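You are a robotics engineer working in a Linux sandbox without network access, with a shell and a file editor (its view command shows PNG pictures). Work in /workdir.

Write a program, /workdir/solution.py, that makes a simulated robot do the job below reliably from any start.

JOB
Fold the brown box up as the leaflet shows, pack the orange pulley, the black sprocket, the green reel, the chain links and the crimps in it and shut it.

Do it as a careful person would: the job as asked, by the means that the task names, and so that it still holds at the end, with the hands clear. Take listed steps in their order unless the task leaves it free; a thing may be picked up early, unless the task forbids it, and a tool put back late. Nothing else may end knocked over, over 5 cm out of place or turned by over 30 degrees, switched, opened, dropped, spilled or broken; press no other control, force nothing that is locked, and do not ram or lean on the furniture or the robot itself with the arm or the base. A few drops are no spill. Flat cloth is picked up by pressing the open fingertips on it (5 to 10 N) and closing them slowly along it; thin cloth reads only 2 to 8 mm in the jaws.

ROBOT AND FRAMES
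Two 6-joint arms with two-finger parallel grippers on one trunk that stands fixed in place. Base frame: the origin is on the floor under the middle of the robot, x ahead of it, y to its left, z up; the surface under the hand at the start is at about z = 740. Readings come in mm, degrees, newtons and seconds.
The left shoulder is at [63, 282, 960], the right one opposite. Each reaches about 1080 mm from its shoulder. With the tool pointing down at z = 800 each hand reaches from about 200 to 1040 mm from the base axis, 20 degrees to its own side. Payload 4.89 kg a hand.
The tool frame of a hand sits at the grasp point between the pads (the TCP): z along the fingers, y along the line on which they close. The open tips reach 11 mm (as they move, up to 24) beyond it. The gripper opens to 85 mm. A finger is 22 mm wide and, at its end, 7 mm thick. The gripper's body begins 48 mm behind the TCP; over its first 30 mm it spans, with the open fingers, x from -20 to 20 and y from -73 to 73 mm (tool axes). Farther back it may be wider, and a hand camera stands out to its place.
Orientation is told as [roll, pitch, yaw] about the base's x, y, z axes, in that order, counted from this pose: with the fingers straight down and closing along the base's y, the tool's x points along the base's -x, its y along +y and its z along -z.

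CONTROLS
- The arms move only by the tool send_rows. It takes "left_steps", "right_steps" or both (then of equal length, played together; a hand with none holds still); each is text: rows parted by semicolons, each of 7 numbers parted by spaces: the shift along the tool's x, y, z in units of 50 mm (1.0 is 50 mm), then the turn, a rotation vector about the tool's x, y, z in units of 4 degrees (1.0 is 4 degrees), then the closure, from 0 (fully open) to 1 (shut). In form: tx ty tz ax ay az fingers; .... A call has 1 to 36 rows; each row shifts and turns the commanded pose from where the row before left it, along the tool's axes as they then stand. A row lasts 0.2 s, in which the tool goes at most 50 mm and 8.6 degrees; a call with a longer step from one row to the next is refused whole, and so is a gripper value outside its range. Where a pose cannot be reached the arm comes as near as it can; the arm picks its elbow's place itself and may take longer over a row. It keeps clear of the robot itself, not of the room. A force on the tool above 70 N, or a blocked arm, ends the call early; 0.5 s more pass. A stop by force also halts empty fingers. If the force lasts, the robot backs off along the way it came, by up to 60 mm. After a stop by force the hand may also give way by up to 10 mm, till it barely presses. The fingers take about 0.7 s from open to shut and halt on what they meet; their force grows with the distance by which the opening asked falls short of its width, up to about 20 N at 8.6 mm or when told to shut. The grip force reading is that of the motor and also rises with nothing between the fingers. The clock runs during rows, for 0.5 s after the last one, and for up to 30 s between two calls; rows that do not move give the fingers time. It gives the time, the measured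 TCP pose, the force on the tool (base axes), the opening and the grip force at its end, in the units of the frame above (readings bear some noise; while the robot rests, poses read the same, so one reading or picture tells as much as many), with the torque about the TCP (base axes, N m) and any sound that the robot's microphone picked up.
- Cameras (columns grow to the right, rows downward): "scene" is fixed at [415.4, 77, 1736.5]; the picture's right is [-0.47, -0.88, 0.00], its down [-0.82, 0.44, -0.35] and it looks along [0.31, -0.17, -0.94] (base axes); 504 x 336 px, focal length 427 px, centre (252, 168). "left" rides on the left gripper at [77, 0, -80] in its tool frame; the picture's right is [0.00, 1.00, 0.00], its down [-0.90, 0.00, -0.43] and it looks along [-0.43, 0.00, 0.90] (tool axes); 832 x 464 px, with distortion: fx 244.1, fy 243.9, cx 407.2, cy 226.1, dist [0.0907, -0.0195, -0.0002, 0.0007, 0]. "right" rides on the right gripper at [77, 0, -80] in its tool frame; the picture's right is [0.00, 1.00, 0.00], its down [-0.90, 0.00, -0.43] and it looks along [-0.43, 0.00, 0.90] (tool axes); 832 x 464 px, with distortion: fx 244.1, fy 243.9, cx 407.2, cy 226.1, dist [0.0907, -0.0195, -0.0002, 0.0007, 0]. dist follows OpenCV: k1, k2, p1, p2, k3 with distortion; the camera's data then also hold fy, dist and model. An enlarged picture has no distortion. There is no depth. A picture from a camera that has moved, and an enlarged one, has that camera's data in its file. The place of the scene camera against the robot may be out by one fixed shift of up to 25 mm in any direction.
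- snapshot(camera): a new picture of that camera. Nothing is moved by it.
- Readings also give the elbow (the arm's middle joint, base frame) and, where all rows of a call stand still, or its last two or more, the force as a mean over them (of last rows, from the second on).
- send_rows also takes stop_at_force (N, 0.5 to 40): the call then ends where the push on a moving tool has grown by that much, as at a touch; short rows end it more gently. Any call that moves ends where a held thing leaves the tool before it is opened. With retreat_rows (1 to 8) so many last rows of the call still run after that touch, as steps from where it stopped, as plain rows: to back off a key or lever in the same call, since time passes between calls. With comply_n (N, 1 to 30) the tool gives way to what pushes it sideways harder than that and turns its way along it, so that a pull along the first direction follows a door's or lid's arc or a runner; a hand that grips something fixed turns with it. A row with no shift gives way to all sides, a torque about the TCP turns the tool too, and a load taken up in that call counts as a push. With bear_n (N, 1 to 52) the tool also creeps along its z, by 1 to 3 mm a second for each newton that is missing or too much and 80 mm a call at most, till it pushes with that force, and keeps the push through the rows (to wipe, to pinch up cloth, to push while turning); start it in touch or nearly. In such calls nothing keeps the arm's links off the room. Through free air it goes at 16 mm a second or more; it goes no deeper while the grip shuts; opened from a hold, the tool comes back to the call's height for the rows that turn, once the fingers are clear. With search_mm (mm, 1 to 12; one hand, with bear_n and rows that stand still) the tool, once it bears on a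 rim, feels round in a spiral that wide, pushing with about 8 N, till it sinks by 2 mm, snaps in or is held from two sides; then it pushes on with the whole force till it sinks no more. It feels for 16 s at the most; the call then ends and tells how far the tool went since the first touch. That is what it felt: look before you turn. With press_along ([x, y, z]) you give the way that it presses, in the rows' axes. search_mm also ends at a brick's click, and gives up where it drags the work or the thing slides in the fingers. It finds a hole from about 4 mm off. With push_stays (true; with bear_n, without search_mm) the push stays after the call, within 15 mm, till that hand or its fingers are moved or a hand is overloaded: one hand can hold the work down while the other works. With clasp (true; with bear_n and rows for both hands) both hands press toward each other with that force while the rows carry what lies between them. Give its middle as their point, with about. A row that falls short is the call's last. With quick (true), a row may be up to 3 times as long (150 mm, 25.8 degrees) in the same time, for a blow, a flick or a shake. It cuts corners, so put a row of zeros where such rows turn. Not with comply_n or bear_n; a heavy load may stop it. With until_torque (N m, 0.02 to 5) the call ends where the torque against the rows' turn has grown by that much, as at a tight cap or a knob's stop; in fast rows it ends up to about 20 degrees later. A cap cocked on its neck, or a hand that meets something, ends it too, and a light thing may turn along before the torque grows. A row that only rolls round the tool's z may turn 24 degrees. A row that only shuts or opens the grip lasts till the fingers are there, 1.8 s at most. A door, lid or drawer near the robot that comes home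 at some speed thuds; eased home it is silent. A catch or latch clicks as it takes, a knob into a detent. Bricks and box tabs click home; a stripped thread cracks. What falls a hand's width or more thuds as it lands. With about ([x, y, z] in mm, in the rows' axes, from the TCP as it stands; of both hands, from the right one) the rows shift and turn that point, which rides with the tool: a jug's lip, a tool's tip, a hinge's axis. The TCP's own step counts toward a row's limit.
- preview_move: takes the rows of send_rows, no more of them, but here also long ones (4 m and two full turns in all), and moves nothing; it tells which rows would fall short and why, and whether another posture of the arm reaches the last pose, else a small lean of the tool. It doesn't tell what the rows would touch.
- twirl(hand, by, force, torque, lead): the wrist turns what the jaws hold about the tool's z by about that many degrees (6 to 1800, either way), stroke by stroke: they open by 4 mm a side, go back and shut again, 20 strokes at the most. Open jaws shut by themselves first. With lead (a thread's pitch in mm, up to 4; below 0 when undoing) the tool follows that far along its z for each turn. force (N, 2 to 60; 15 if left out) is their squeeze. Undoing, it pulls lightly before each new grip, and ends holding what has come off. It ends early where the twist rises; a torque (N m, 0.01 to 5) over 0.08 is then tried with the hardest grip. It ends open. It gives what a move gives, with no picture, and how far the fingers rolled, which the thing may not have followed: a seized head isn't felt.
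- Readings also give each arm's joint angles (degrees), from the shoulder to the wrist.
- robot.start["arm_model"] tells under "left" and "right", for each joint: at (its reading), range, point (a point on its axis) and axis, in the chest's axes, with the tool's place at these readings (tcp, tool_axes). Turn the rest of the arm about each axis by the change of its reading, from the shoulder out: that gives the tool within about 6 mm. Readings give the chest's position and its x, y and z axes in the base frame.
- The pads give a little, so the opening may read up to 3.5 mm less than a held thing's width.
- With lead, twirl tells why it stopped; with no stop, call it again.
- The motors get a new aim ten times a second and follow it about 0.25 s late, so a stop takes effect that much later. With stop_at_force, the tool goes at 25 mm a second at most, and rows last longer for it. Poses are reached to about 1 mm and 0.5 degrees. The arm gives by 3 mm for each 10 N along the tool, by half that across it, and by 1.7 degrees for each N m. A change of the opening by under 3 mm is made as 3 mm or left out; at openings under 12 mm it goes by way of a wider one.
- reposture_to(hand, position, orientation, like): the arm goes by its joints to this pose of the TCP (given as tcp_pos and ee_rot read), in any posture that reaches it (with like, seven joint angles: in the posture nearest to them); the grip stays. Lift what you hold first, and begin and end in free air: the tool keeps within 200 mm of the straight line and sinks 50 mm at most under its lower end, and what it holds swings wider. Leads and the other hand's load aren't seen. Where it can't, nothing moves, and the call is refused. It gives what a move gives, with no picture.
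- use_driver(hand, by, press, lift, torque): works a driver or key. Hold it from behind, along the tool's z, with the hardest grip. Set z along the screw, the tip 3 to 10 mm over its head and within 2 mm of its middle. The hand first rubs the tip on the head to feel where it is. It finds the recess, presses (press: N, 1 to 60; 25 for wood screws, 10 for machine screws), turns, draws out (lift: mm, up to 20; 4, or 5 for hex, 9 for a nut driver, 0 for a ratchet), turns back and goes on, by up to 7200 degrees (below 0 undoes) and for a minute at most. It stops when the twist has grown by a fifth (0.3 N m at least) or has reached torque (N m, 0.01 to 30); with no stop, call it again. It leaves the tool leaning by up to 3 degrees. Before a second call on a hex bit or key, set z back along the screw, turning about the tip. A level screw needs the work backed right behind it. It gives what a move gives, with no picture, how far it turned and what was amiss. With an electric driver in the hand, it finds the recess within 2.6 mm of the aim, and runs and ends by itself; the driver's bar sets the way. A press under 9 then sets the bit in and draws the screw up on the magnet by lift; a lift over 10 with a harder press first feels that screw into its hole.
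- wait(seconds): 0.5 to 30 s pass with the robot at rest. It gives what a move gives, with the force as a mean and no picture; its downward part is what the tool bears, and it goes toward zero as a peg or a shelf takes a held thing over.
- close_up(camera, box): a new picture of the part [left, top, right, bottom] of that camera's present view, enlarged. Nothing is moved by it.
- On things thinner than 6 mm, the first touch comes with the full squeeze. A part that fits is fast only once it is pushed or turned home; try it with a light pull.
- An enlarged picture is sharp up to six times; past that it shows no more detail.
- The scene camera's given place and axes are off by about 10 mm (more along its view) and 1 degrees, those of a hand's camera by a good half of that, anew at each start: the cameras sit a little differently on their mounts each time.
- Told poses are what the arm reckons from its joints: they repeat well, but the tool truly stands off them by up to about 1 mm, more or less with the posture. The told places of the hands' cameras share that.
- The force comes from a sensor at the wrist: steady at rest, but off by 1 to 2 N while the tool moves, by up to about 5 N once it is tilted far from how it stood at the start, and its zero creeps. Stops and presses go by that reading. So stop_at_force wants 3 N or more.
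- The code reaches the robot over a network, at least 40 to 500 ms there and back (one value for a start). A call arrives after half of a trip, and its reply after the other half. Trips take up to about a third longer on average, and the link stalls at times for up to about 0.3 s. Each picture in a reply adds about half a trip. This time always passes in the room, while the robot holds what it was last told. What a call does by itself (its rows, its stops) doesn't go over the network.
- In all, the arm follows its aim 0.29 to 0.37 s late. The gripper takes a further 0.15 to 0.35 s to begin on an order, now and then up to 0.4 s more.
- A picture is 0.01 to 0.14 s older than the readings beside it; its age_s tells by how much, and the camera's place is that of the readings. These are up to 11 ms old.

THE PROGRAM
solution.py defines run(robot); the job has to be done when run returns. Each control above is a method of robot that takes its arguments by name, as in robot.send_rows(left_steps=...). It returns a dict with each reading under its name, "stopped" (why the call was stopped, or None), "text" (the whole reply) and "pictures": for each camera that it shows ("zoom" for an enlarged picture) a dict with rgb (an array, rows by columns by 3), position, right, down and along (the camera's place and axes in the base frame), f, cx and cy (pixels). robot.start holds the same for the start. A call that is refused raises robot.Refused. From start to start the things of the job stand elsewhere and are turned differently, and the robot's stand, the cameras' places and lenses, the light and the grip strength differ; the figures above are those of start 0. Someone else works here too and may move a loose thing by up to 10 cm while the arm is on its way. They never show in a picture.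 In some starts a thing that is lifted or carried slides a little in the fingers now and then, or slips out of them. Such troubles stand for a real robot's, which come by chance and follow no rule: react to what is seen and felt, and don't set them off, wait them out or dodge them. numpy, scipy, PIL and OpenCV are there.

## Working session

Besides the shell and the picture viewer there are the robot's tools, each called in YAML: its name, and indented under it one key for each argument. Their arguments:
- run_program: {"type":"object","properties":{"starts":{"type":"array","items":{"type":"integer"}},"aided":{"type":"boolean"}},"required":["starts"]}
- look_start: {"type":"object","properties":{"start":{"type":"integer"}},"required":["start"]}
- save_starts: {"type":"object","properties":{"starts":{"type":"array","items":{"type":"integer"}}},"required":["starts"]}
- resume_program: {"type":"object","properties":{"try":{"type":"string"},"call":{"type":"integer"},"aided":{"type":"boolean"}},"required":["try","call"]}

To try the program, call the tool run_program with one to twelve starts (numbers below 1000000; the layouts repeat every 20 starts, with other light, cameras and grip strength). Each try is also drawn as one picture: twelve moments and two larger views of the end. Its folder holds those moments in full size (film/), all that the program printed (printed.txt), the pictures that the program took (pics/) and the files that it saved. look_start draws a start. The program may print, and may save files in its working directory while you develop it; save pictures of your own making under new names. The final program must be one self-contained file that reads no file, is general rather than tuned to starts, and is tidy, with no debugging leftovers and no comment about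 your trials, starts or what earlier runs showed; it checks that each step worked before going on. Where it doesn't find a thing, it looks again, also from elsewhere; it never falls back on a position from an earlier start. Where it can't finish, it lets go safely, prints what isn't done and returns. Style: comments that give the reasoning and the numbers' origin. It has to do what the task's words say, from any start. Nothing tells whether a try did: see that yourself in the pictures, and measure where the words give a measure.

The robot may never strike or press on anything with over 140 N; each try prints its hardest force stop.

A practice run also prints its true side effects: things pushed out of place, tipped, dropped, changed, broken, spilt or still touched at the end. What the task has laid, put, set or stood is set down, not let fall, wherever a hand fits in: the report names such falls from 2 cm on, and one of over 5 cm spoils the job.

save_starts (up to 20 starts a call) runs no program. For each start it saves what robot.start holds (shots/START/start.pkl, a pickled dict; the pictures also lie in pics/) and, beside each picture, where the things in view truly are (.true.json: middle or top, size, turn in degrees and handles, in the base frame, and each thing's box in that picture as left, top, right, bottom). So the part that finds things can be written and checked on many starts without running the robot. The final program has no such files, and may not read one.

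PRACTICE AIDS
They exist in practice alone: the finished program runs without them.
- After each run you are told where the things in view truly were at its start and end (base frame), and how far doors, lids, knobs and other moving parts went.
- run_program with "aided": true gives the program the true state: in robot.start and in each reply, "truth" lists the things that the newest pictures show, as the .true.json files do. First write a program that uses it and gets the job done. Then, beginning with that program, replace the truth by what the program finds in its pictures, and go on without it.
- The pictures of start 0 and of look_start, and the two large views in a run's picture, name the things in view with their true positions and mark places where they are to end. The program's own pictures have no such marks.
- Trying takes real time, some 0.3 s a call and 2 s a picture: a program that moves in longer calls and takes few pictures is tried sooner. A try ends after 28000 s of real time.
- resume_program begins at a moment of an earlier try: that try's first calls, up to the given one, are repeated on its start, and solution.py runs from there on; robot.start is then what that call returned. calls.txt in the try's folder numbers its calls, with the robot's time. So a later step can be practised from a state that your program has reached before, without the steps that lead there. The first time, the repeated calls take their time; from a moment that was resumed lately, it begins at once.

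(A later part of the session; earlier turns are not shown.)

```bash
cd /workdir && sed -n 1,400p src/e_job.py
```

```text
# ---------------------------------------------------------------- the job

class Edge:
    """A flap that lies flat, as the shut fingers meet it.

    The fingers close along the flap, so that the back of one finger faces its edge. A place is
    given by that finger's outer corner: how far out from the crease, and how high.
    """

    def __init__(self, crease, azimuth, length, spin):
        self.crease = np.array([*crease, 0.0])
        self.outward = heading(azimuth)
        self.length = length
        self.axes = tool(spin)

    def at(self, out, z):
        return Pose(self.crease + self.outward * (out + FINGER_THICKNESS) + UP * z, self.axes, 0)


def straddle(inner, outer):
    """The pose that has the two finger tips at these places (v, z) over the box's middle line."""
    (v, z), (apart, lower) = np.add(inner, outer) / 2, np.subtract(outer, inner) * (1, -1)
    return Pose((0, v, z), tool(0, np.degrees(np.arctan2(lower, apart)), 90), np.hypot(apart, lower))


class Job:
    def __init__(self, robot):
        self.robot = robot
        self.hands = Hands(robot)
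        self.mounts = {LEFT: np.zeros(6), RIGHT: np.zeros(6)}
        self.angles = {}            # creases as last seen or expected
        self.doubts = {}            # how far, in degrees, the loose ones may be off
        self.sightings = {}         # the parts, where they were last seen
        # Lying upright, tipped or flipped: what speaks against each, as mm of misfit.
        self.handicaps = {name: [0.0, 0.7, 0.2] for name in PARTS}
        self.table_edge = self.board = None

    # ------------------------------------------------------------ looking

    def view(self, hand):
        return View(hand, self.robot.snapshot(camera=hand)['pictures'][hand], self.mounts[hand])

    def expect(self, name, angle, doubt=None):
        self.angles[name] = angle
        self.doubts.pop(name, None)
        if doubt:
            self.doubts[name] = doubt

    def locate(self, hand, crease=None):
        """Finds the box in a new picture, near its last place or else farther off.

        The crease that is named may stand at any angle.
        """
        view, frame, angles = self.view(hand), self.hands.frame, dict(self.angles)
        if crease:
            angles[crease] = search_crease(view, frame, angles, crease, self.board)
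        fit = Fit([view], frame, angles, self.doubts)
        if not fit.sound():
            fit = Fit([view], search_box(view, frame, angles, 120, 40), angles, self.doubts)
        if fit.sound():
            self.hands.frame, self.angles = fit.frame, fit.angles
        return fit

    def look(self, hand, *path, crease=None):
        """Goes to the last of these poses and finds the box from there, or else from nearby."""
        self.hands.go(hand, *path)
        away = np.array([0, -40 if hand == RIGHT else 40, 0])
        for offset in (None, UP * 60, away - [50, 0, 0], [50, 0, 0] - away):
            if offset is not None:
                self.hands.shift(hand, offset)
            fit = self.locate(hand, crease)
            if fit.sound():
                return fit
        raise Stuck('the box cannot be made out')

    def gauge(self, name, expected, hand, *path):
        """Looks at what angle a crease has come to rest."""
        self.expect(name, expected, 10)
        self.look(hand, *path, crease=name)
        return self.angles[name]

    def find_blank(self):
        """Looks over the table from high up till the flat blank shows."""
        hands = self.hands
        hands.frame = TABLE
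        hands.go(LEFT, Pose((560, 260, 290), tool(), 85))
        for x, y in ((640, -230), (540, -230), (720, -330), (640, -80)):
            hands.go(RIGHT, Pose((x, y, 290), tool(), 85))
            view = self.view(RIGHT)
            fit = Fit([view], search_box(view, Frame(x + 60, y + 60, 0), {}, 220, 45), {}, {}, {RIGHT: np.zeros(6)})
            if fit.agrees():
                hands.frame = fit.frame
                return view
        raise Stuck('the flat box cannot be found')

    def survey(self):
        """Finds the blank, the table's edge and the board, and measures how the cameras are mounted.

        The blank serves as the target: only the true mounts make its outline agree between
        views with the hand spun and leant in different ways.
        """
        hands = self.hands
        stations = {
            RIGHT: [Pose((-10, -68, 210), tool()), Pose((0, -140, 190), tool(80)),
                    Pose((-30, -100, 120), tool(0, 25, 180)), Pose((0, -40, 190), tool(-80))],
            LEFT: [Pose((-70, 90, 210), tool(0, 15, 135)), Pose((-50, 90, 190), tool(-70, 15, 135)),
                   Pose((-50, 110, 120), tool(0, 25, 170)), Pose((-50, 60, 190), tool(60, 30, 100))]}
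        for _ in range(3):
            views = [self.find_blank()]
            for hand, poses in stations.items():
                for pose in poses:
                    hands.go(hand, pose)
                    views.append(self.view(hand))
                self.park(hand)
            fit = Fit(views, hands.frame, {}, {}, self.mounts)
            if fit.sound():         # it is not if the blank was moved meanwhile
                self.mounts, hands.frame = fit.mounts, fit.frame
                self.table_edge, self.board = map_table(views, fit.frame)
                if self.board:
                    return
        raise Stuck('the views of the table do not agree')

    def park(self, hand):
        side = 1 if hand == LEFT else -1
        self.hands.go(hand, Pose((-120, 260 * side, 220), tool()))

    # ------------------------------------------------------------ holding and shifting the box

    def drag(self, offset, grip_v):
        """Shifts the box over the table under the right hand's open finger tips."""
        hands = self.hands
        way = np.append(offset, 0) @ hands.frame.axes
        hands.go(RIGHT, Pose((0, grip_v, 70), tool(), 85))
        if not hands.move(RIGHT, Pose((0, grip_v, 6)), step=10, stop_at_force=6):
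            # 10 N is enough for the tips to hold the card; it builds up in ten rows that stand still.
            # The card trails the tips by about 3 mm.
            hands.move(RIGHT, *[Pose()] * 10, Pose(way * (1 + 3 / np.linalg.norm(way)) + (0, grip_v, 6)),
                       step=10, bear_n=10)
            hands.frame = Frame(*hands.frame.pose + (*offset, 0))
        hands.let_up(RIGHT, 40)

    def swing(self, angle):
        """Turns the box by a push on the edge of a wing; card pressed from above would not turn.

        Pushed there, the blank turns about its centre of percussion, near the front crease.
        """
        hands, s = self.hands, -np.sign(angle)
        edge = Edge((s * WING_U, -220), 90 - 90 * s, WING_HEIGHT, 90)
        hands.go(RIGHT, edge.at(edge.length + 12, 60))
        ground = max(0.0, self.feel_table(RIGHT, edge)) + 0.5
        pivot, touch = np.array([0, 80, 0]), edge.at(edge.length, ground)
        turns = [turn(UP, a) for a in np.linspace(0, angle, 6)]
        hands.move(RIGHT, *[Pose(pivot + rotation @ (touch.tip - pivot), rotation @ touch.axes) for rotation in turns],
                   step=5)
        hands.frame = Frame(*hands.frame.to_base(pivot - turns[-1] @ pivot)[:2], hands.frame.pose[2] + angle)
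        hands.go(RIGHT, edge.at(edge.length + 12, ground + 2), edge.at(edge.length + 12, 70), step=15)

    def slide_to(self, x, y, grip_v):
        """Brings the middle of the base to (x, y), with the box square to the table's edge."""
        for _ in range(10):
            self.look(RIGHT, Pose((-10, grip_v, 200), tool(), 85))
            offset, yaw = (x, y) - self.hands.frame.pose[:2], self.hands.frame.pose[2]
            if np.linalg.norm(offset) > (7 if abs(yaw) < 2.5 else 35):
                self.drag(offset, grip_v)
            elif abs(yaw) >= 2.5:
                self.swing(-np.clip(yaw, -25, 25))
            else:
                return
        raise Stuck('the box does not slide to the working place')

    def hold_down(self, hand, v, axes, viewpoint):
        """Pins the box to the table with one hand's shut fingers; the other hand then finds it anew.

        Lifting a flap by its edge pushes the box along with up to 20 N, so this takes 48 N.
        """
        hands, other = self.hands, RIGHT if hand == LEFT else LEFT
        z = CARD + corner_drop(axes)
        for _ in range(3):
            hands.go(hand, Pose((0, v, z + 70), axes, 0))
            self.look(other, viewpoint)
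            hands.go(hand, Pose((0, v, z + 70), axes))
            if not hands.move(hand, Pose((0, v, z + 2)), step=10, stop_at_force=6):
                hands.bear(hand, 48)
                self.look(other, viewpoint)
                if np.hypot(*(hands.pose(hand).tip[:2] - (0, v))) < 10:
                    return
            hands.let_up(hand, 50)
        raise Stuck('the box cannot be held down')

    # ------------------------------------------------------------ folding a flap that lies flat

    def feel_table(self, hand, edge):
        """Sets the finger down outside the edge; gives the height at which it stands.

        Beyond the table's edge it meets nothing and ends a little under the card, which suits.
        """
        out = edge.length + 9
        self.hands.go(hand, edge.at(out, 25), edge.at(out, 6), step=25)
        self.hands.move(hand, edge.at(out, -3), step=2, stop_at_force=4)
        return self.hands.pose(hand).tip[2]

    def lift_edge(self, hand, edge, overlap):
        """Presses the finger against the edge and takes it up by friction, through 48 degrees.

        The edge then stays some 10 mm up, where the finger gets a safe hold of it.
        `overlap` is how far the finger is sent into the edge; the arm gives by 1 mm for each
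        2 N. If the edge slips off, it has mostly risen a little and is easier to catch.
        """
        hands, length = self.hands, edge.length
        ground = self.feel_table(hand, edge)
        for _ in range(4):
            hands.move(hand, edge.at(length + 9, ground), edge.at(length - overlap, ground), step=3)
            if hands.force(hand) @ edge.outward < 3:        # it is up already
                return ground + 1
            hands.move(hand, *[edge.at(length * cosd(a) - overlap * min(1, 1.5 - a / 60),
                                       ground + length * sind(a) * (1 - 0.15 * (a / 48) ** 3))
                               for a in np.arange(2.4, 48.1, 2.4)], step=5)
            lifted = hands.force(hand) @ edge.outward > 2.5
            hands.go(hand, edge.at(length + 9, hands.aimed(hand).tip[2]), edge.at(length + 9, ground + 1), step=10)
            if lifted:
                return ground + 1
            overlap += 1.5
        raise Stuck('a flap cannot be lifted off the table')

    def crease(self, edge, angle):
        """Folds a flap well past upright with the right hand: card springs back by two fifths."""
        hands, length = self.hands, edge.length
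        radius = length - 10
        ground = self.lift_edge(RIGHT, edge, 9 if edge.outward[0] < -0.5 else 10)
        # The tip keeps 10 mm under the edge, which rides on the finger's knuckle till the flap is steep.
        path = [edge.at(length * cosd(a) + np.interp(a, (45, 75), (-6, CARD / 2)),
                        np.clip(length * sind(a) - 10, ground, radius)) for a in range(15, 81, 5)]
        path += [edge.at(radius * cosd(a) + CARD / 2 * sind(a), radius * sind(a) + CARD / 2 * (1 - cosd(a)))
                 for a in [*range(90, angle - 4, 10), angle]]
        hands.move(RIGHT, *path, step=7)
        hands.wait(8)               # the longer it is held, the less it springs back
        hands.go(RIGHT, edge.at(-12, radius), edge.at(-4, length + 12), edge.at(0, length + 40), step=10)

    def fold_up(self, name, edge, angle, viewpoint):
        for _ in range(3):
            self.hands.go(RIGHT, edge.at(edge.length + 9, 90))
            self.crease(edge, angle)
            expected = 0.62 * angle - 10
            if self.gauge(name, expected, RIGHT, viewpoint) > expected - 12:
                return
        raise Stuck('the %s does not fold' % name)

    # ------------------------------------------------------------ the leaflet's steps

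    def place_blank(self):
        """Squares the blank up where both hands reach all round it.

        The near flaps then overhang the table by 25 to 37 mm, so a finger gets under their edges,
        and there are 35 mm for a finger between the blank and the board.
        """
        self.slide_to(self.table_edge + 95, self.board.near_y - 220, -35)

    def fold_sides(self):
        """Leaflet 2: the left hand holds the base, the right one folds the sides up."""
        self.hands.go(RIGHT, BACK_VIEW)
        self.hands.go(LEFT, Pose((0, 80, 120), tool(0, 37, 90), 0))
        self.hold_down(LEFT, 22, tool(0, 37, 90), BACK_VIEW)
        for name, s in SIDES.items():
            self.fold_up(name + ' side', Edge((s * SIDE_U, -20), 90 - 90 * s, SIDE_HEIGHT, 90), 150, BACK_VIEW)

    def fold_ear(self, hand, s, end, axes, squeeze):
        """Folds an ear of the side at sign s; `end` is +1 for the front and -1 for the back.

        The shut fingers sweep it in by 75 degrees, 30 mm from its crease. One finger then carries
        on while the other goes round outside the side, and ear and side are pinched together to
        an opening of `squeeze`: a push alone would only fold the side open again.
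        """
        hands, radius = self.hands, 30

        def at(u, v, width=0, z=18):
            """u: the inner finger's pad; v: the fingers' edge toward the box's middle."""
            return Pose((s * (u + width / 2), end * (v + FINGER_WIDTH / 2), z), axes, width)

        hands.go(hand, at(132, EAR_V + radius, z=85), at(132, EAR_V + radius), step=25)
        hands.move(hand, *[at(SIDE_U + 9 - radius * sind(a), EAR_V + radius * cosd(a) + CARD / 2 * sind(a))
                           for a in range(-15, 76, 15)], step=7)
        u, v = SIDE_U - radius, EAR_V + CARD / 2 + radius * cosd(75)
        path = [at(u, v, 8), at(u, v, 116 - u)]
        for a in range(90, 151, 15):
            u = SIDE_U - radius * sind(a) + CARD / 2 * cosd(a)
            path.append(at(u, EAR_V + radius * cosd(a) + CARD / 2 * sind(a), 116 - u - max(0, a - 105) / 3))
        hands.move(hand, *path, step=7)
        v = EAR_V - radius - 8
        hands.move(hand, *[at(SIDE_U - 1 - squeeze / 2, v, squeeze)] * 4, step=4)
        hands.go(hand, at(70, v, 42), at(70, v, 42, z=85), step=12)

    def fold_ears(self, hand, end, axes, squeeze, viewpoint):
        for name, s in reversed(SIDES.items()):
            ear = name + (' front ear' if end > 0 else ' back ear')
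            for _ in range(2):
                self.fold_ear(hand, s, end, axes, squeeze)
                if self.gauge(ear, 92, hand, viewpoint) > 60:
                    break
            else:
                raise Stuck('the %s does not fold' % ear)

    def fold_back_ears(self):
        """Leaflet 3. These are pinched tight, so that they stay in and the back wall can stand."""
        self.fold_ears(RIGHT, -1, tool(90), 7, BACK_VIEW)

    def fold_front_ears(self):
        """Leaflet 3, with the hands' parts swapped. These must stay square to end up in the roll."""
        hands = self.hands
        hands.let_up(LEFT, 12)
        hands.go(LEFT, Pose((0, 90, 100)), Pose((0, 170, 130), tool(0, 20, 90)), FRONT_VIEW)
        hands.go(RIGHT, Pose((0, -130, 150), tool()), Pose((0, -90, 120), tool(0, 37, 270), 0))
        self.hold_down(RIGHT, -30, tool(0, 37, 270), FRONT_VIEW)
        self.fold_ears(LEFT, 1, tool(-90, 20, 90), 16, FRONT_VIEW)

    def stand_sides(self):
        """Folding the ears leaves the sides leaning out, which lifts the ears' ends into the inner wall's way.

        Pushed upright once more, a side stays 8 degrees steeper.
        """
        touch = SIDE_U + CARD / 2 + KNUCKLE
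        for s in SIDES.values():
            path = [(touch + 24, 90), (touch + 24, 35), (touch - 2, 35), (touch - 2, 35), (touch + 12, 35), (touch + 12, 90)]
            self.hands.go(LEFT, *[Pose((s * u, 45, z), tool(-90, 20, 90), 0) for u, z in path], step=12)

    def raise_front_wall(self):
        """Lifts the front wall off the table, by the edge of the inner wall."""
        hands = self.hands
        self.stand_sides()
        hands.go(LEFT, Pose((0, 200, 100), tool(), 0))
        inner = Edge((0, RIDGE_V + 3), 90, INNER_END - RIDGE_V - 3, 0)
        both = Edge((0, WALL_V), 90, INNER_END - WALL_V, 0)
        # A push on the edge bends the outermost crease first. That leaves the edge 14 mm up.
        ground = self.lift_edge(LEFT, inner, 9)
        length = both.length - 7
        hands.move(LEFT, both.at(length, ground), step=3)
        hands.move(LEFT, *[both.at((length - a / 12) * cosd(a + 5), ground + (length - a / 5) * sind(a))
                           for a in np.arange(1.5, 60.1, 1.5)], step=5)
        hands.move(LEFT, both.at(15, 70), both.at(0, 67), step=6)

    def roll_inner_wall(self):
        """Stands the front wall up and folds the inner wall down against it; False if that jams on the ears."""
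        hands = self.hands
        # One finger keeps the inner wall sloping, clear of the ears, which it would drag along.
        # The other opens past the front wall, dips and pushes that upright.
        v = hands.pose(LEFT).tip[1]
        hands.move(LEFT, *[straddle((v, 67), (v + width, 67)) for width in range(8, 57, 8)], step=6)
        hands.move(LEFT, straddle((87, 64), (131, 30)), step=5, swing=4)
        hands.move(LEFT, straddle((80, 66), (108, 35)), straddle((68, 70), (95, 40)), straddle((55, 70), (83, 42)),
                   step=4, swing=4)
        # Sinking folds the inner wall down. The jaws shut only once they are past its edge:
        # pressed from above, its tabs would jam on the base.
        for inner, outer in (((53, 55), (83.5, 41)), ((51, 40), (85, 36)), ((50, 28), (85, 28)), ((50, 17), (85, 17)),
                             ((50, 7), (85, 7)), ((62, 7), (84.5, 7)), ((68, 8), (83.5, 8)), ((74, 9), (83, 9))):
            hands.move(LEFT, straddle(inner, outer), step=4, swing=4)
            if hands.force(LEFT)[2] > 35 or hands.opening(LEFT) > hands.width[LEFT] + 15:
                return False
        hands.move(LEFT, *[Pose(width=0)] * 5)
        return 6 < hands.opening(LEFT) < 14     # the roll is 9 mm thick

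    def seat_tabs(self):
        """Presses on the ridge while the left hand pinches the roll; True once both tabs have clicked."""
        hands, v = self.hands, WALL_V - 3.2
        # The left hand leans aside and keeps its hold, to make room for the right one.
        hands.move(LEFT, Pose((0, v, 12), width=17), Pose((-30, v, 14), tool(0, 25, 180)), Pose((-30, v, 13), width=12),
                   step=5, swing=3)
        hands.let_up(RIGHT, 12)
        hands.go(RIGHT, Pose((10, -60, 90)), Pose((90, -40, 110), tool(90, 10, 0)), Pose((55, v - 1, 90)),
                 Pose((55, v - 1, 64)))
        hands.move(RIGHT, Pose((55, v - 1, 45)), step=2, stop_at_force=4)
        # The tabs bear on the base and drop in as the pinch sweeps them over their slots.
        for force in (20, 30, 40, 48):
            if hands.clicks < 2:
                hands.bear(RIGHT, force)
            for width in (0, 14):
                if hands.clicks < 2:
                    hands.move(LEFT, *[Pose(width=width)] * 5)
        hands.move(LEFT, *[Pose(width=30)] * 3)
        hands.let_up(RIGHT, 40)
        hands.go(RIGHT, Pose((55, -60, 140)), Pose((0, -130, 150), tool()))
        return hands.clicks >= 2

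    def fold_front_wall(self):
        """Leaflet 4 and 5: the wall goes up, over the ears and down, till its two tabs click into the base.

        A try that fails has softened the creases for the next.
        """
        hands = self.hands
        for _ in range(3):
            hands.clicks = 0
            self.raise_front_wall()
            rolled = self.roll_inner_wall()
            if rolled and self.seat_tabs():
                break
            hands.aim[LEFT] = hands.tcp(LEFT)
            hands.move(LEFT, *[Pose(width=60)] * 3)
            hands.go(LEFT, Pose((0, 85, 110), tool()), step=15)
            # Let go, the walls stand about so.
            for name, angle, doubt in (('front wall', 50, 8), ('ridge', 40, 20), ('inner wall', 50, 25)):
```

```bash
cd /workdir && sed -n 400,760p src/e_job.py; cat src/g_run.py; cat dev/build.py dev/dbg.py
```

```text
            for name, angle, doubt in (('front wall', 50, 8), ('ridge', 40, 20), ('inner wall', 50, 25)):
                self.expect(name, angle, doubt)
            if rolled:
                hands.go(RIGHT, Pose((0, -90, 120), tool(0, 37, 270), 0))
                self.hold_down(RIGHT, -30, tool(0, 37, 270), FRONT_VIEW)
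        else:
            raise Stuck('the front wall does not roll and click home')
        for name, angle in (('front wall', 89.5), ('ridge', 82), ('inner wall', 97)):
            self.expect(name, angle)
        for name in SIDES:
            self.expect(name + ' side', 89)
            self.expect(name + ' front ear', 90)
        hands.go(LEFT, Pose((-30, WALL_V - 3.2, 110)), step=15)
        self.park(LEFT)

    def fold_lid_flaps(self):
        """Leaflet 6. The box first slides toward the board, so that the left hand reaches the lid."""
        hands = self.hands
        self.slide_to(self.table_edge + 100, self.board.near_y - 150, -205)
        hands.go(RIGHT, LID_VIEW)
        hands.go(LEFT, Pose((0, -60, 130), tool(0, 42, 90), 0))
        self.hold_down(LEFT, -200, tool(0, 42, 90), LID_VIEW)
        # Only friction keeps the lid shut. The near wing is folded less, to press on its side;
        # the far one has to stay upright, to pass inside its side by itself.
        for (name, s), angle in zip(SIDES.items(), (120, 157)):
            self.fold_up(name + ' wing', Edge((s * WING_U, -235), 90 - 90 * s, WING_HEIGHT, 90), angle, LID_VIEW)
        self.fold_up('flap', Edge((0, FLAP_V), 270, FLAP_HEIGHT, 0), 150, LID_VIEW)

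    @staticmethod
    def behind_lid(wall, lid, gap=0.0, width=0.0, dip=0.0):
        """The right hand with a finger on the lid's outside, with the creases at these angles.

        It touches 32 mm from the lid's end; until the lid is as steep as the fingers, the end
        rides on their side instead. The second finger is `dip` mm lower, beside the near wing.
        """
        def direction(angle):
            return np.array([0, -cosd(angle), sind(angle)])

        axes = tool(90, 30, 270)
        end = (np.array([-31, -WALL_V, CARD / 2]) + (-LID_V - WALL_V) * direction(wall)
               + (LID_V - FLAP_V) * direction(wall + lid))
        slope = max(60, wall + lid)
        out = direction(slope - 90)
        finger = end - 32 * direction(slope) + out * (CARD / 2 + gap + FINGER_WIDTH / 2 * abs(axes[:, 0] @ out))
        if dip:
            axes = axes @ turn([1, 0, 0], np.degrees(np.arcsin(dip / width)))
        return Pose(finger + axes[:, 1] * width / 2, axes, width)

    def raise_back_wall(self):
        """Leaflet 7: the left hand holds the base, the right one stands the back wall and lid up."""
        hands = self.hands
        hands.let_up(LEFT, 30)
        hands.go(LEFT, Pose((0, -150, 130)), Pose((0, 30, 130), tool(-90, 30, 90)))
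        self.hold_down(LEFT, 5, tool(-90, 30, 90), LID_VIEW)
        hinge = np.array([0, -WALL_V, CARD / 2])

        def on_wing(angle, width, back=0.0):
            swung = turn([-1, 0, 0], angle)
            axes = swung @ tool(90, 30, 270)
            return Pose(hinge + swung @ ([WING_U, -215, 15] - hinge) - axes[:, 2] * back, axes, width)

        # No finger gets under the lid as it lies. Swung up to 60 degrees by a wing, it stays at 23.
        hands.go(RIGHT, on_wing(0, 30, 80), on_wing(0, 30), step=20)
        hands.move(RIGHT, *[on_wing(0, 0)] * 3)
        hands.move(RIGHT, *[on_wing(a, 0) for a in range(3, 61, 3)], step=10)
        hands.wait(3)
        hands.move(RIGHT, *[on_wing(a, 0) for a in range(57, 26, -3)], step=20)
        hands.go(RIGHT, *[on_wing(27, 30)] * 2, on_wing(27, 30, 70), step=20)
        self.expect('back wall', 23, 10)
        self.look(RIGHT, Pose((0, -300, 230), tool(90), 0))
        start = self.behind_lid(self.angles['back wall'], 0, 20)
        hands.go(RIGHT, Pose(start.tip + [0, -25, 100], start.axes), Pose(start.tip + [0, -15, 0]), start, step=25)
        hands.move(RIGHT, *[self.behind_lid(*a) for a in ((25, 0), (35, 5), (50, 10), (65, 15), (75, 20), (85, 24))],
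                   step=8)
        hands.wait(4)
        hands.go(RIGHT, *[self.behind_lid(*a) for a in ((65, 15), (50, 5), (35, 0))], self.behind_lid(35, 0, 25), step=15)
        self.expect('back wall', 43, 10)
        self.expect('lid', 4, 6)
        hands.let_up(LEFT, 70)
        self.look(LEFT, FRONT_VIEW)

    # ------------------------------------------------------------ packing

    def in_box(self, point):
        return bool((abs(self.hands.frame.from_base(point)[:2]) < (SIDE_U, WALL_V)).all())

    def ground(self, point):
        """The height of what lies under a point."""
        return TABLE_Z + (CARD if self.in_box(point) else Board.HEIGHT * self.board.carries(point))

    def see_parts(self, view, inside=False):
        """Notes the parts that a view shows inside or else outside the box; gives their names."""
        seen = {name: find_part(view, part, self.ground, self.handicaps[name]) for name, part in PARTS.items()}
        seen = {name: found for name, found in seen.items() if found and self.in_box(found.foot) == inside}
        self.sightings.update(seen)
        return set(seen)

    def check_box(self, expected):
        """Gives the names of the parts in the box; looks from more sides if an expected one does not show.

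        The camera stands over a wall each time, so that no wall hides anything.
        """
        seen = set()
        for tip, spin in (((15, 0, 150), 0), ((0, -22, 150), -75), ((35, 25, 115), 10)):
            fit = self.look(LEFT, Pose(tip, leaning(spin)))
            seen |= self.see_parts(fit.outlines[0].view, inside=True)
            if expected <= seen:
                break
        return seen

    def seek(self, name):
        """Looks for a part over the board, and then all round the board and the box; True if it shows."""
        hands = self.hands
        board = hands.frame.from_base(self.board.frame.origin)
        for tip, spin in ((board + (-10, 0, 200), 0), (board + (20, -110, 200), -20), (board + (-90, 0, 200), 0),
                          (board + (40, 110, 200), 0), ((70, 60, 230), -45), ((-50, -30, 250), -70)):
            hands.go(LEFT, Pose(tip, leaning(spin), 60))
            if name in self.see_parts(self.view(LEFT)):
                return True
        return False

    def surroundings(self, name):
        """Points on the box's upright edges, and point sets of the other parts, in the box's frame."""
        card = np.vstack([PANELS[panel].edge @ rotation.T + shift for panel, (rotation, shift) in folded(self.angles).items()])
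        others = [self.hands.frame.from_base(s.placed()) for other, s in self.sightings.items() if other != name]
        return card[card[:, 2] > 10], others

    def choose_slot(self, name, way, lean):
        """Where to set a part down that is held along `way`: its own slot, or the nearest with room.

        Gives what speaks against that place, in mm of detour, and the hand's pose.
        """
        shape, (card, others) = self.sightings[name].shape, self.surroundings(name)
        others = [points for points in others if margin(points) > -40]
        obstacles = np.vstack([card[card[:, 1] > LID_V], *others])
        offsets = np.mgrid[-100:101:4, -80:81:4].reshape(2, -1).T
        best = (np.inf, None)
        for spin in range(-90, 46, 15):
            feet = np.c_[offsets + PARTS[name].slot, np.full(len(offsets), CARD)]
            outlines = Sighting(shape, (0, 0, 0), spin + 90 - way).placed() + feet[:, None]
            room = np.min([margin(outlines) + 2] + [gap(outlines, points) for points in others], axis=0)
            feet, room = feet[room > 2], room[room > 2]
            room = np.minimum(room, room_for_hand(feet + UP * shape.grip, leaning(spin, lean), shape.width(way) + 8, obstacles))
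            costs = np.linalg.norm(feet[:, :2] - PARTS[name].slot, axis=1) + cramp(room) + abs(spin + 20) / 30
            if len(costs) and costs.min() < best[0]:
                best = costs.min(), Pose(feet[costs.argmin()] + UP * shape.grip, leaning(spin, lean))
        return best

    def choose_grip(self, name):
        """How to take a part so that there is room for the hand both there and in the box.

        Gives the hand's pose, the part's own azimuth that the jaws close along and the lean, or None.
        """
        hands, sighting = self.hands, self.sightings[name]
        card, others = self.surroundings(name)
        shape, tip = sighting.shape, hands.frame.from_base(sighting.foot + UP * sighting.shape.grip)
        for lean in (15, 30):       # leaning more, the arm reaches 60 mm farther
            grips, slots = [], {}
            for way in shape.ways:
                spin = wrap(sighting.yaw - hands.frame.pose[2] + way - 70, 180) - 20
                grip = Pose(tip, leaning(spin, lean), shape.width(way) + SPARE_OPENING)
                room = room_for_hand(tip[None], grip.axes, grip.width, np.vstack([card, *others]))[0]
                kind = round(shape.width(way))
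                if kind not in slots:
                    slots[kind] = self.choose_slot(name, way, lean)[0]
                # A narrow grip leaves more choice in the box for the parts that follow.
                grips.append((cramp(room) + slots[kind] + grip.width / 2 + abs(spin + 10) / 20, way, grip))
            for cost, way, grip in sorted(grips, key=lambda grip: grip[0]):
                if np.isfinite(cost) and hands.reaches(LEFT, aloft(grip), grip):
                    return grip, way, lean
        return None

    def approach(self, name):
        """Brings the hand over a part and looks again, since it may have been moved meanwhile.

        Gives the grip as choose_grip does. Over a part in the box, the walls would be in the camera's way.
        """
        hands = self.hands
        for _ in range(4):
            choice = self.choose_grip(name)
            if not choice:
                break
            here, there = hands.aimed(LEFT), aloft(choice[0])
            hands.go(LEFT, there)
            settled = np.linalg.norm(here.tip - there.tip) < 8 and angle_between(here, there) < 20
            if settled or self.in_box(self.sightings[name].foot):
                return choice
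            if name not in self.see_parts(self.view(LEFT)):
                break
        return None

    def grasp(self, grip):
        """Goes down round a part and shuts the jaws; True if they hold it."""
        hands = self.hands
        if hands.move(LEFT, grip, step=5, stop_at_force=5):
            if hands.pose(LEFT).tip[2] > grip.tip[2] + 7:       # on top of something
                return False
            hands.shift(LEFT, UP * 2)
        hands.move(LEFT, *[Pose(width=grip.width - SPARE_OPENING - 10)] * 6)
        return hands.holding(LEFT)

    def let_go(self):
        self.hands.release(LEFT)
        self.hands.go(LEFT, aloft(self.hands.aimed(LEFT)), step=15)

    def lower(self, place):
        """Lowers the held part till it touches; True if that is about at the place's height."""
        hands = self.hands
        hands.go(LEFT, Pose(aloft(place).tip, place.axes), step=20, swing=6)
        if not hands.move(LEFT, Pose(place.tip + UP * 8), step=5, stop_at_force=5, carrying=True):
            hands.move(LEFT, Pose(place.tip - UP * 3), step=1.5, stop_at_force=4, carrying=True)
        # It may have slid a little in the fingers; much higher, it is on a wall or another part.
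        return hands.holding(LEFT) and hands.pose(LEFT).tip[2] < place.tip[2] + 12

    def carry(self, name, grip, way, lean):
        """Brings the held part into the box; True if it came to stand on the base.

        Else it has slipped, or is back where it came from.
        """
        hands, frame = self.hands, self.hands.frame
        if hands.move(LEFT, Pose(aloft(grip).tip), step=12, carrying=True):
            return False
        for _ in range(3):
            slot = self.choose_slot(name, way, lean)[1]
            if not slot or hands.move(LEFT, aloft(slot), step=20, swing=6, carrying=True):
                break
            self.look(LEFT)
            if hands.holding(LEFT) and self.lower(slot):
                return True
            hands.go(LEFT, aloft(slot), step=15)
            if not hands.holding(LEFT):
                break
            self.check_box(set())
        if hands.holding(LEFT):
            self.lower(Pose(hands.frame.from_base(frame.to_base(grip.tip)), hands.frame.axes.T @ frame.axes @ grip.axes))
        return False

    def transfer(self, name):
        """One try at taking a part into the box with the left hand; True if it was set down there."""
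        choice, placed = self.approach(name), False
        if choice:
            if self.grasp(choice[0]):
                placed = self.carry(name, *choice)
            else:                   # perhaps it lies another way up than it seemed to
                self.handicaps[name][PARTS[name].shapes.index(self.sightings[name].shape)] += 1
            self.let_go()
        return placed

    def pack(self):
        """Packs the parts in the order of the task. One that slips is sought and taken again.

        So is one that lies where the lid's wings or flap will come down, if the hand gets at it.
        """
        self.park(RIGHT)
        placed, tries = set(), dict.fromkeys(PARTS, 6)
        while True:
            inside = self.check_box(placed)
            done = {name for name in inside if not tries[name]
                    or name in placed and margin(self.hands.frame.from_base(self.sightings[name].placed())) > 0}
            for name in (name for name in PARTS if name not in done):
                if name in inside or self.seek(name):
                    break
                if name not in placed:      # else it was felt to land in the box, and is nowhere outside
                    raise Stuck('the %s cannot be found' % name)
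            else:
                return
            if not tries[name]:
                raise Stuck('the %s does not get into the box' % name)
            tries[name] -= 1
            placed = placed | {name} if self.transfer(name) else placed - {name}

    # ------------------------------------------------------------ shutting

    def tuck_wings(self):
        """Stands the back wall up and brings the lid down till both wings are inside; False if it jams."""
        hands = self.hands
        hands.move(RIGHT, *[self.behind_lid(*a) for a in ((35, 0), (50, 5), (65, 10), (80, 15), (88, 26))], step=8)
        # The second finger opens past the near wing, dips and pushes it in.
        hands.move(RIGHT, *[self.behind_lid(88, 26, 0, *finger) for finger in ((85, 0), (85, 25), (60, 25))], step=5, swing=4)
        jammed = hands.move(RIGHT, *[self.behind_lid(90, lid, 0, 60, 25) for lid in (36, 44, 52, 60)],
                            step=4, stop_at_force=12)
        if not jammed:
            hands.move(RIGHT, *[self.behind_lid(90, 60, 0, *finger) for finger in ((75, 25), (75, 0), (0, 0))], step=5, swing=4)
        return not jammed

    def bring_lid_down(self):
        """One try at shutting the lid. The sweep begins behind it, however far it has sprung back."""
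        hands = self.hands
        self.look(LEFT, FRONT_VIEW)
        start = self.behind_lid(35, 0, 20)
        hands.go(RIGHT, Pose(start.tip + [0, -25, 100], start.axes, 0), start, step=25)
        # The left fingers hold the box by the ridge. Their slanting side reaches 5 mm past it
        # and funnels the flap inside.
        ridge = np.array([10, WALL_V - 2, RIDGE_Z])
        hands.go(LEFT, Pose(ridge + UP * 40, tool(-90, 15, 90), 0), Pose(ridge + UP * 7))
        hands.move(LEFT, Pose(ridge - UP * 4), step=2, stop_at_force=4)
        hands.bear(LEFT, 20)
        free = self.tuck_wings() and not hands.move(RIGHT, *[self.behind_lid(90, lid) for lid in (68, 75, 82)],
                                                    step=4, stop_at_force=12)
        hands.let_up(LEFT, 0)
        hands.go(LEFT, Pose((10, 150, 100)))
        if free:
            hands.move(RIGHT, *[self.behind_lid(90, lid) for lid in (90, 96)], step=3, stop_at_force=12)
            hands.wait(10)
        hands.shift(RIGHT, [0, -20, 100], step=15)
        self.park(RIGHT)

    def lid_is_shut(self):
        """Looks from the side. A lid that springs back does so within seconds."""
        angles, doubts = dict(self.angles), dict(self.doubts)
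        self.hands.wait(10)
        self.expect('back wall', 90, 5)
        for name in ('near wing', 'far wing', 'flap'):
            self.expect(name, 88)
        with suppress(Stuck):
            if self.gauge('lid', 90, LEFT, Pose((-60, 20, 140), leaning(0))) > 86:
                return True
        self.angles, self.doubts = angles, doubts
        self.expect('lid', 38, 15)
        return False

    def shut_lid(self):
        """Leaflet 8."""
        for _ in range(3):
            self.bring_lid_down()
            if self.lid_is_shut():
                return
        raise Stuck('the lid does not stay shut')

    def withdraw(self):
        """Sets down what a hand still holds, lets go and lifts both hands clear."""
        hands = self.hands
        for hand in (LEFT, RIGHT):
            with suppress(Stuck, self.robot.Refused):
                hands.aim[hand] = hands.tcp(hand)
                if hands.holding(hand):
                    hands.move(hand, Pose([*hands.pose(hand).tip[:2], 3]), step=3, stop_at_force=4, carrying=True)
                    hands.release(hand)
                hands.let_up(hand, max(0.0, 160 - hands.pose(hand).tip[2]))

    def steps(self):
        return [self.survey, self.place_blank, self.fold_sides, self.fold_back_ears, self.fold_front_ears,
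                self.fold_front_wall, self.fold_lid_flaps, self.raise_back_wall, self.pack,
                self.shut_lid]


BACK_VIEW = Pose((0, -120, 160), tool(90), 0)
LID_VIEW = Pose((0, -290, 150), tool(90), 0)
FRONT_VIEW = Pose((0, 130, 150), tool(-90, 15, 90), 0)


def run(robot):
    job = Job(robot)
    steps = job.steps()
    try:
        while steps:
            steps[0]()
            steps.pop(0)
    except (Stuck, robot.Refused) as trouble:
        print('Stopped: %s. Not done: %s.' % (trouble, ', '.join(s.__name__.replace('_', ' ') for s in steps)))
    else:
        print('The box is folded, packed and shut.')
    finally:
        job.withdraw()
"""build.py [final] | [from=RUN:first[:last],...] [last=step] [extra=file]"""
import sys,glob
a=dict(x.split('=') if '=' in x else (x,1) for x in sys.argv[1:])
s=''.join(open(f).read() for f in sorted(glob.glob('/workdir/src/*.py')))
if 'final' not in a:
    res={0.0:(0,None,None,a.get('last'))}
    for f in a['from'].split(',') if 'from' in a else ():
        r,first,*last=f.split(':'); d=glob.glob('/workdir/runs/%s'%r) or glob.glob('/workdir/runs/%s*'%r); assert len(d)==1,d
        call,state=open('%s/state_%s.txt'%(d[0],first)).read().split('\n',1); print('resume',d[0].split('/')[-1],'call',call)
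        t=[float(l.split()[1]) for l in open(d[0]+'/calls.txt') if l.split()[0]==call][0]
        res[t]=(int(call),state,first,last[0] if last else a.get('last'))
    if 'extra' in a: s+='\n'+open(a['extra']).read()
    s+='\nRESUME=%r\n'%res+open('/workdir/dev/dbg.py').read()
open(a.get('out','/workdir/solution.py'),'w').write(s); compile(s,'s','exec')


# ======================= DEBUG (dev only)
import pickle as _pk, time as _time, traceback as _tb
np.set_printoptions(precision=1,suppress=True,linewidth=250)
TN={'front wall':'front wall','wall top':'ridge','inner wall':'inner wall','back wall':'back wall','lid':'lid','lid flap':'flap'}
for _a,_b in (('left','far'),('right','near')):
    for _c,_d in (('side','side'),('front ear','front ear'),('back ear','back ear'),('lid wing','wing')): TN[_a+' '+_c]=_b+' '+_d
def _ab(n): return ''.join(w[0] for w in n.split()) if ' ' in n else n
def true_pose(truths):
    T={t['name']:t for t in truths}; ang={TN[k[10:]]:t['now'] for k,t in T.items() if 'now' in t and k[10:] in TN}
    M={'':(0,0),' left side':(89,0),' right side':(-89,0),' back wall':(0,-81.5),' front wall':(0,81.5)}
    if abs(ang.get('back wall',9))<1: M[' lid']=(0,-130.3)
    if abs(ang.get('back wall',9))<1 and abs(ang.get('lid',9))<1: M.update({' lid flap':(0,-283)})
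    A=[];B=[]
    for k,m in M.items():
        t=T.get('brown box'+k)
        if t: A.append(m); B.append(t.get('pivot',t['centre'])[:2])
    if len(A)<2: return None,ang
    A=np.array(A,float);B=np.array(B); a=A-A.mean(0); c=B-B.mean(0)
    yaw=np.degrees(np.arctan2((a[:,0]*c[:,1]-a[:,1]*c[:,0]).sum(),(a*c).sum()))
    o=B.mean(0)-turn(UP,yaw)[:2,:2]@A.mean(0); return np.r_[o,yaw],ang
class Proxy:
    def __init__(s,r): s.r=r; s.start=r.start; s.Refused=r.Refused; s.n=CALL0; s.t=0; s.truth=r.start.get('truth',[]); s.log=[]; s.trace=open('trace.txt','w'); s.job=None; s.seen={}; s.seen2={}
    def __getattr__(s,k):
        f=getattr(s.r,k)
        def g(**kw):
            if k=='preview_move': return f(**kw)
            r=f(**kw); s.n+=1; s.t=r.get('time',s.t)
            where=' '.join('%s:%d'%(f.name,f.lineno) for f in _tb.extract_stack() if 'solution' in f.filename and f.name not in('g','run','call','_run','w','move','go','shift','wait'))
            if k in('snapshot','close_up'): s.truth=r.get('truth',[]); s.pic=r['pictures']
            else:
                h=None if 'left_steps' in kw and 'right_steps' in kw else 'left' if 'left_steps' in kw else 'right' if 'right_steps' in kw else None
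                H=s.job.hands; old=H.reading; H.reading=r
                txt=' '.join('%s tip %s aim %s F %s w %.1f g %.0f'%(x[0],H.pose(x).tip,H.aimed(x).tip,H.force(x),H.opening(x),r[x+'_grasp_force']) for x in([h] if h else (LEFT,RIGHT))); H.reading=old
                ex=[l[:90] for l in r['text'].split('\n') if l and not l.startswith(('time','left_','right_','chest','left joints','right joints','stops so','truth'))]
                ta=true_pose(r.get('truth',[]))[1]; ch={n:a for n,a in ta.items() if abs(s.seen2.get(n,0)-a)>=1.5}; s.seen2.update(ch)
                s.trace.write('%d t%.0f %s | %s %s %s\n'%(s.n,s.t,' '.join(where.split()[-2:]),txt,' '.join('%s=%.0f'%(_ab(n),a) for n,a in ch.items()),[e[:60] for e in ex] or '')); s.trace.flush()
                for l in ex:
                    if 'as much as was asked' not in l and 'changed by as' not in l: print('   >',s.n,where.split()[-2:],l)
            return r
        return g
def _state(job):
    d=dict(vars(job)); d.pop('robot'); h=d.pop('hands'); d['_h']={k:v for k,v in vars(h).items() if k not in('robot','reading')}
    def enc(v):
        if isinstance(v,Frame): return 'Frame(*%r)'%[float(x) for x in v.pose]
        if isinstance(v,Board): return 'Board(%s)'%enc(v.frame)
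        if isinstance(v,np.ndarray): return 'np.array(%r)'%v.tolist()
        if isinstance(v,dict): return '{'+','.join('%r:%s'%(k,enc(x)) for k,x in v.items())+'}'
        if isinstance(v,tuple): return '('+''.join(enc(x)+',' for x in v)+')'
        if isinstance(v,list): return '['+''.join(enc(x)+',' for x in v)+']'
        if isinstance(v,np.generic): return repr(v.item())
        if hasattr(v,'__dict__'): return '_mk(%s,%s)'%(type(v).__name__,enc(vars(v)))
        return repr(v)
    return enc(d)
def _mk(c,d): o=c.__new__(c); o.__dict__.update(d); return o
def report(job,tag):
    P=job.robot; tp,ta=true_pose(P.truth)
    ch={n:a for n,a in ta.items() if abs(P.seen.get(n,0)-a)>=1.5 or abs(job.angles.get(n,0)-a)>6}; P.seen.update(ch)
    print('  %d %s'%(P.n,tag),job.hands.frame.pose,'' if tp is None else 'err %s'%(job.hands.frame.pose-tp),' '.join('%s %.0f/%.0f'%(_ab(n),job.angles.get(n,0),a) for n,a in ch.items()) if ta else ' '.join('%s %.0f'%(_ab(n),job.angles[n]) for n in job.doubts))
_locate=Job.locate
def locate(self,hand,*a,**k):
    P=self.robot; pre=dict(frame=self.hands.frame.pose.copy(),angles=dict(self.angles),doubts=dict(self.doubts),mounts=dict(self.mounts))
    fit=_locate(self,hand,*a,**k)
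    report(self,'%s %s%s'%(hand[0],fit.tallies[0],'' if fit.sound() else ' UNSOUND %s'%fit.sigma[:3]))
    P.log.append(dict(n=P.n,hand=hand,pic=P.pic[hand],truth=P.truth,**pre)); return fit
Job.locate=locate
_see=Job.see_parts
def see_parts(self,view,inside=False):
    P=self.robot; seen=_see(self,view,inside); T={t['name']:t for t in P.truth}; out=[]
    for n in PARTS:
        if n in seen:
            s=self.sightings[n]; t=T.get(n); f=self.hands.frame.from_base(s.foot)
            out.append('%s%s(%.0f,%.0f,%.0f)%s'%(n.split()[-1][:4],('',' TIPPED',' FLIPPED')[PARTS[n].shapes.index(s.shape)] if s.shape in PARTS[n].shapes else '?',*f,'' if not t else ' e%.1f'%np.linalg.norm(s.foot[:2]-t['centre'][:2])+(' y%.0f'%wrap(s.yaw-t['yaw'],180) if s.shape.ways is not ANY_WAY else '')))
    print('    %d'%P.n,'in' if inside else 'out',*out)
    if not P.log or P.log[-1]['n']!=P.n: P.log.append(dict(n=P.n,hand=LEFT,pic=P.pic[LEFT],truth=P.truth,mounts=dict(self.mounts),frame=self.hands.frame.pose.copy(),angles=dict(self.angles),doubts={}))
    return seen
Job.see_parts=see_parts
_steps=Job.steps
def steps(self):
    P=self.robot; P.job=self; out=[]; todo=_steps(self); names=[s.__name__ for s in todo]
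    if STATE:
        d=eval(STATE); vars(self.hands).update(d.pop('_h')); vars(self).update(d)
    todo=todo[names.index(FIRST or names[0]):names.index(LAST or names[-1])+1]
    for s in todo:
        def w(s=s):
            open('state_%s.txt'%s.__name__,'w').write('%d\n%s'%(P.n,_state(self)))
            print('== %s call %d t %.0f'%(s.__name__,P.n,P.t)); s()
        w.__name__=s.__name__; out.append(w)
    nxt=names.index(todo[-1].__name__)+1
    if nxt<len(names):
        def end(): open('state_%s.txt'%names[nxt],'w').write('%d\n%s'%(P.n,_state(self))); print('== next %s call %d'%(names[nxt],P.n))
        out.append(end)
    return out
Job.steps=steps
_run=run
def run(robot):
    global CALL0,STATE,FIRST,LAST
    CALL0,STATE,FIRST,LAST=RESUME[min(RESUME,key=lambda t:abs(t-robot.start.get('time',0)))]
    P=Proxy(robot); t0=_time.process_time()
    try: _run(P)
    except Exception: print(_tb.format_exc()[-1500:])
    if P.truth:
        P.snapshot(camera='scene'); report(P.job,'end')
    print('calls',P.n,'t',P.t,'cpu %.0f'%(_time.process_time()-t0)); _pk.dump(P.log,open('log.pkl','wb')); print(' '*1500)
```

resume_program:
  try: "060_start25"
  call: 317
  aided: true

```text
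start 25: the program ran to its end; ended at 855 s after 11 calls; force stops 0; side effects: spare crimps was dropped, not set down; crimps was let fall 6 cm into its place; picture: runs/062_start25/film.png
truly, at the start (base frame, mm): brown box middle [719.0, -168.0, 741.0], turned 178.0 degrees; orange pulley middle [665.0, 170.0, 758.0], turned -90.0 degrees; brown box inside top [719.0, -170.0, 743.0], turned 178.0 degrees; black sprocket middle [705.0, 90.0, 758.0], turned -90.0 degrees; green reel middle [750.0, 170.0, 759.0], turned -90.0 degrees; chain links middle [795.0, 90.0, 759.0], turned -90.0 degrees; crimps middle [840.0, 170.0, 759.0], turned -90.0 degrees; brown box right back ear middle [602.0, -270.0, 741.0], turned to 0.0 degrees (shut 90.0, open 0.0); brown box back wall middle [715.0, -274.0, 741.0], turned to -0.0 degrees (shut 90.0, open 0.0); brown box right lid wing middle [609.0, -374.0, 741.0], turned to 0.0 degrees (shut 90.0, open 0.0); brown box right side middle [606.0, -164.0, 741.0], turned to 0.0 degrees (shut 90.0, open 0.0); brown box lid middle [712.0, -374.0, 741.0], turned to 0.0 degrees (shut 90.0, open 0.0); brown box left back ear middle [828.0, -277.0, 741.0], turned to 0.0 degrees (shut 90.0, open 0.0); brown box left lid wing middle [815.0, -381.0, 741.0], turned to 0.0 degrees (shut 90.0, open 0.0); brown box lid flap middle [709.0, -470.0, 741.0], turned to 0.0 degrees (shut 90.0, open 0.0); brown box left side middle [832.0, -172.0, 741.0], turned to 0.0 degrees (shut 90.0, open 0.0)
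truly, at the end (base frame, mm): brown box middle [634.0, -100.0, 741.0], turned -180.0 degrees; orange pulley middle [682.0, -122.0, 751.0], turned -90.0 degrees; brown box inside top [634.0, -101.0, 743.0], turned -180.0 degrees; black sprocket middle [584.0, -122.0, 751.0], turned -76.0 degrees; green reel middle [633.0, -136.0, 752.0], turned -105.0 degrees; chain links middle [663.0, -68.0, 752.0], turned -90.0 degrees; crimps middle [852.0, 172.0, 759.0], turned -98.0 degrees; brown box lid flap middle [635.0, -305.0, 903.0], turned to 84.7 degrees (shut 90.0, open 0.0); brown box right lid wing middle [542.0, -258.0, 845.0], turned to 65.2 degrees (shut 90.0, open 0.0); goods board middle [750.0, 130.0, 745.0], turned -90.0 degrees; brown box lid middle [635.0, -267.0, 831.0], turned to 5.2 degrees (shut 90.0, open 0.0); brown box left lid wing middle [720.0, -255.0, 846.0], turned to 88.1 degrees (shut 90.0, open 0.0); duster middle [824.0, 429.0, 760.0], its own corners [[754.0, 343.0, 741.0], [852.0, 386.0, 741.0], [919.0, 548.0, 758.0], [801.0, 362.0, 798.0]], 27% lying open; brown box right back ear middle [572.0, -177.0, 766.0], turned to 93.6 degrees (shut 90.0, open 0.0); brown box back wall middle [634.0, -199.0, 758.0], turned to 43.0 degrees (shut 90.0, open 0.0); brown box left back ear middle [697.0, -176.0, 766.0], turned to 93.0 degrees (shut 90.0, open 0.0)
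truly, parts that move: brown box right back ear turns from 90 (shut) to 0 (open) degrees: 0 at the start, -8 to 172 on the way, 93.6 at the end; brown box back wall turns from 90 (shut) to 0 (open) degrees: -0 at the start, -0.1 to 43 on the way, 43 at the end; brown box right lid wing turns from 90 (shut) to 0 (open) degrees: 0 at the start, 0 to 111.5 on the way, 65.2 at the end; brown box right side turns from 90 (shut) to 0 (open) degrees: 0 at the start, -0.2 to 138.4 on the way, 88.9 at the end; brown box lid turns from 90 (shut) to 0 (open) degrees: 0 at the start, -3.7 to 17.3 on the way, 5.2 at the end; brown box left back ear turns from 90 (shut) to 0 (open) degrees: 0 at the start, -11.8 to 172 on the way, 93 at the end; brown box left lid wing turns from 90 (shut) to 0 (open) degrees: 0 at the start, 0 to 148.6 on the way, 88.1 at the end; brown box lid flap turns from 90 (shut) to 0 (open) degrees: 0 at the start, 0 to 143 on the way, 84.7 at the end
= shut_lid call 317 t 0
   > 318 ['bring_lid_down:1474', 'look:854'] left hand out of reach, approached as far as the arm can: row 7 (row 7: joint 3 at its end
  319 l (60, 35) UNSOUND [10.7  8.3  0.7] [633.7 -98.    0.3] err [-0.3  1.8  0.3] flap 85/85 nw 65/65 lid 5/5 fw 89/88 nbe 82/94 bw 44/43 ffe 90/90
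   > 320 ['bring_lid_down:1474', 'look:858'] left hand out of reach, approached as far as the arm can: row 1 (row 1: joint 3 at its end
  321 l (19, 32) UNSOUND [20.8 16.3  2.7] [633.7 -98.    0.3] err [-0.3  1.8  0.3] nbe 82/94
  323 l (12, 38) UNSOUND [23.4 16.4  3.9] [633.7 -98.    0.3] err [-0.3  1.8  0.3] nbe 82/94
  325 l (16, 137) UNSOUND [13.3 12.2  2. ] [633.7 -98.    0.3] err [-0.3  1.8  0.3] nbe 82/94
Stopped: the box cannot be made out. Not done: shut lid.
   > 326 ['withdraw:1524', 'let_up:778'] left hand out of reach, approached as far as the arm can: row 3 (row 3: joint 3 at its end
  328 end [633.7 -98.    0.3] err [-0.3  1.8  0.3] nbe 82/94
calls 328 t 854.4 cpu 2
```

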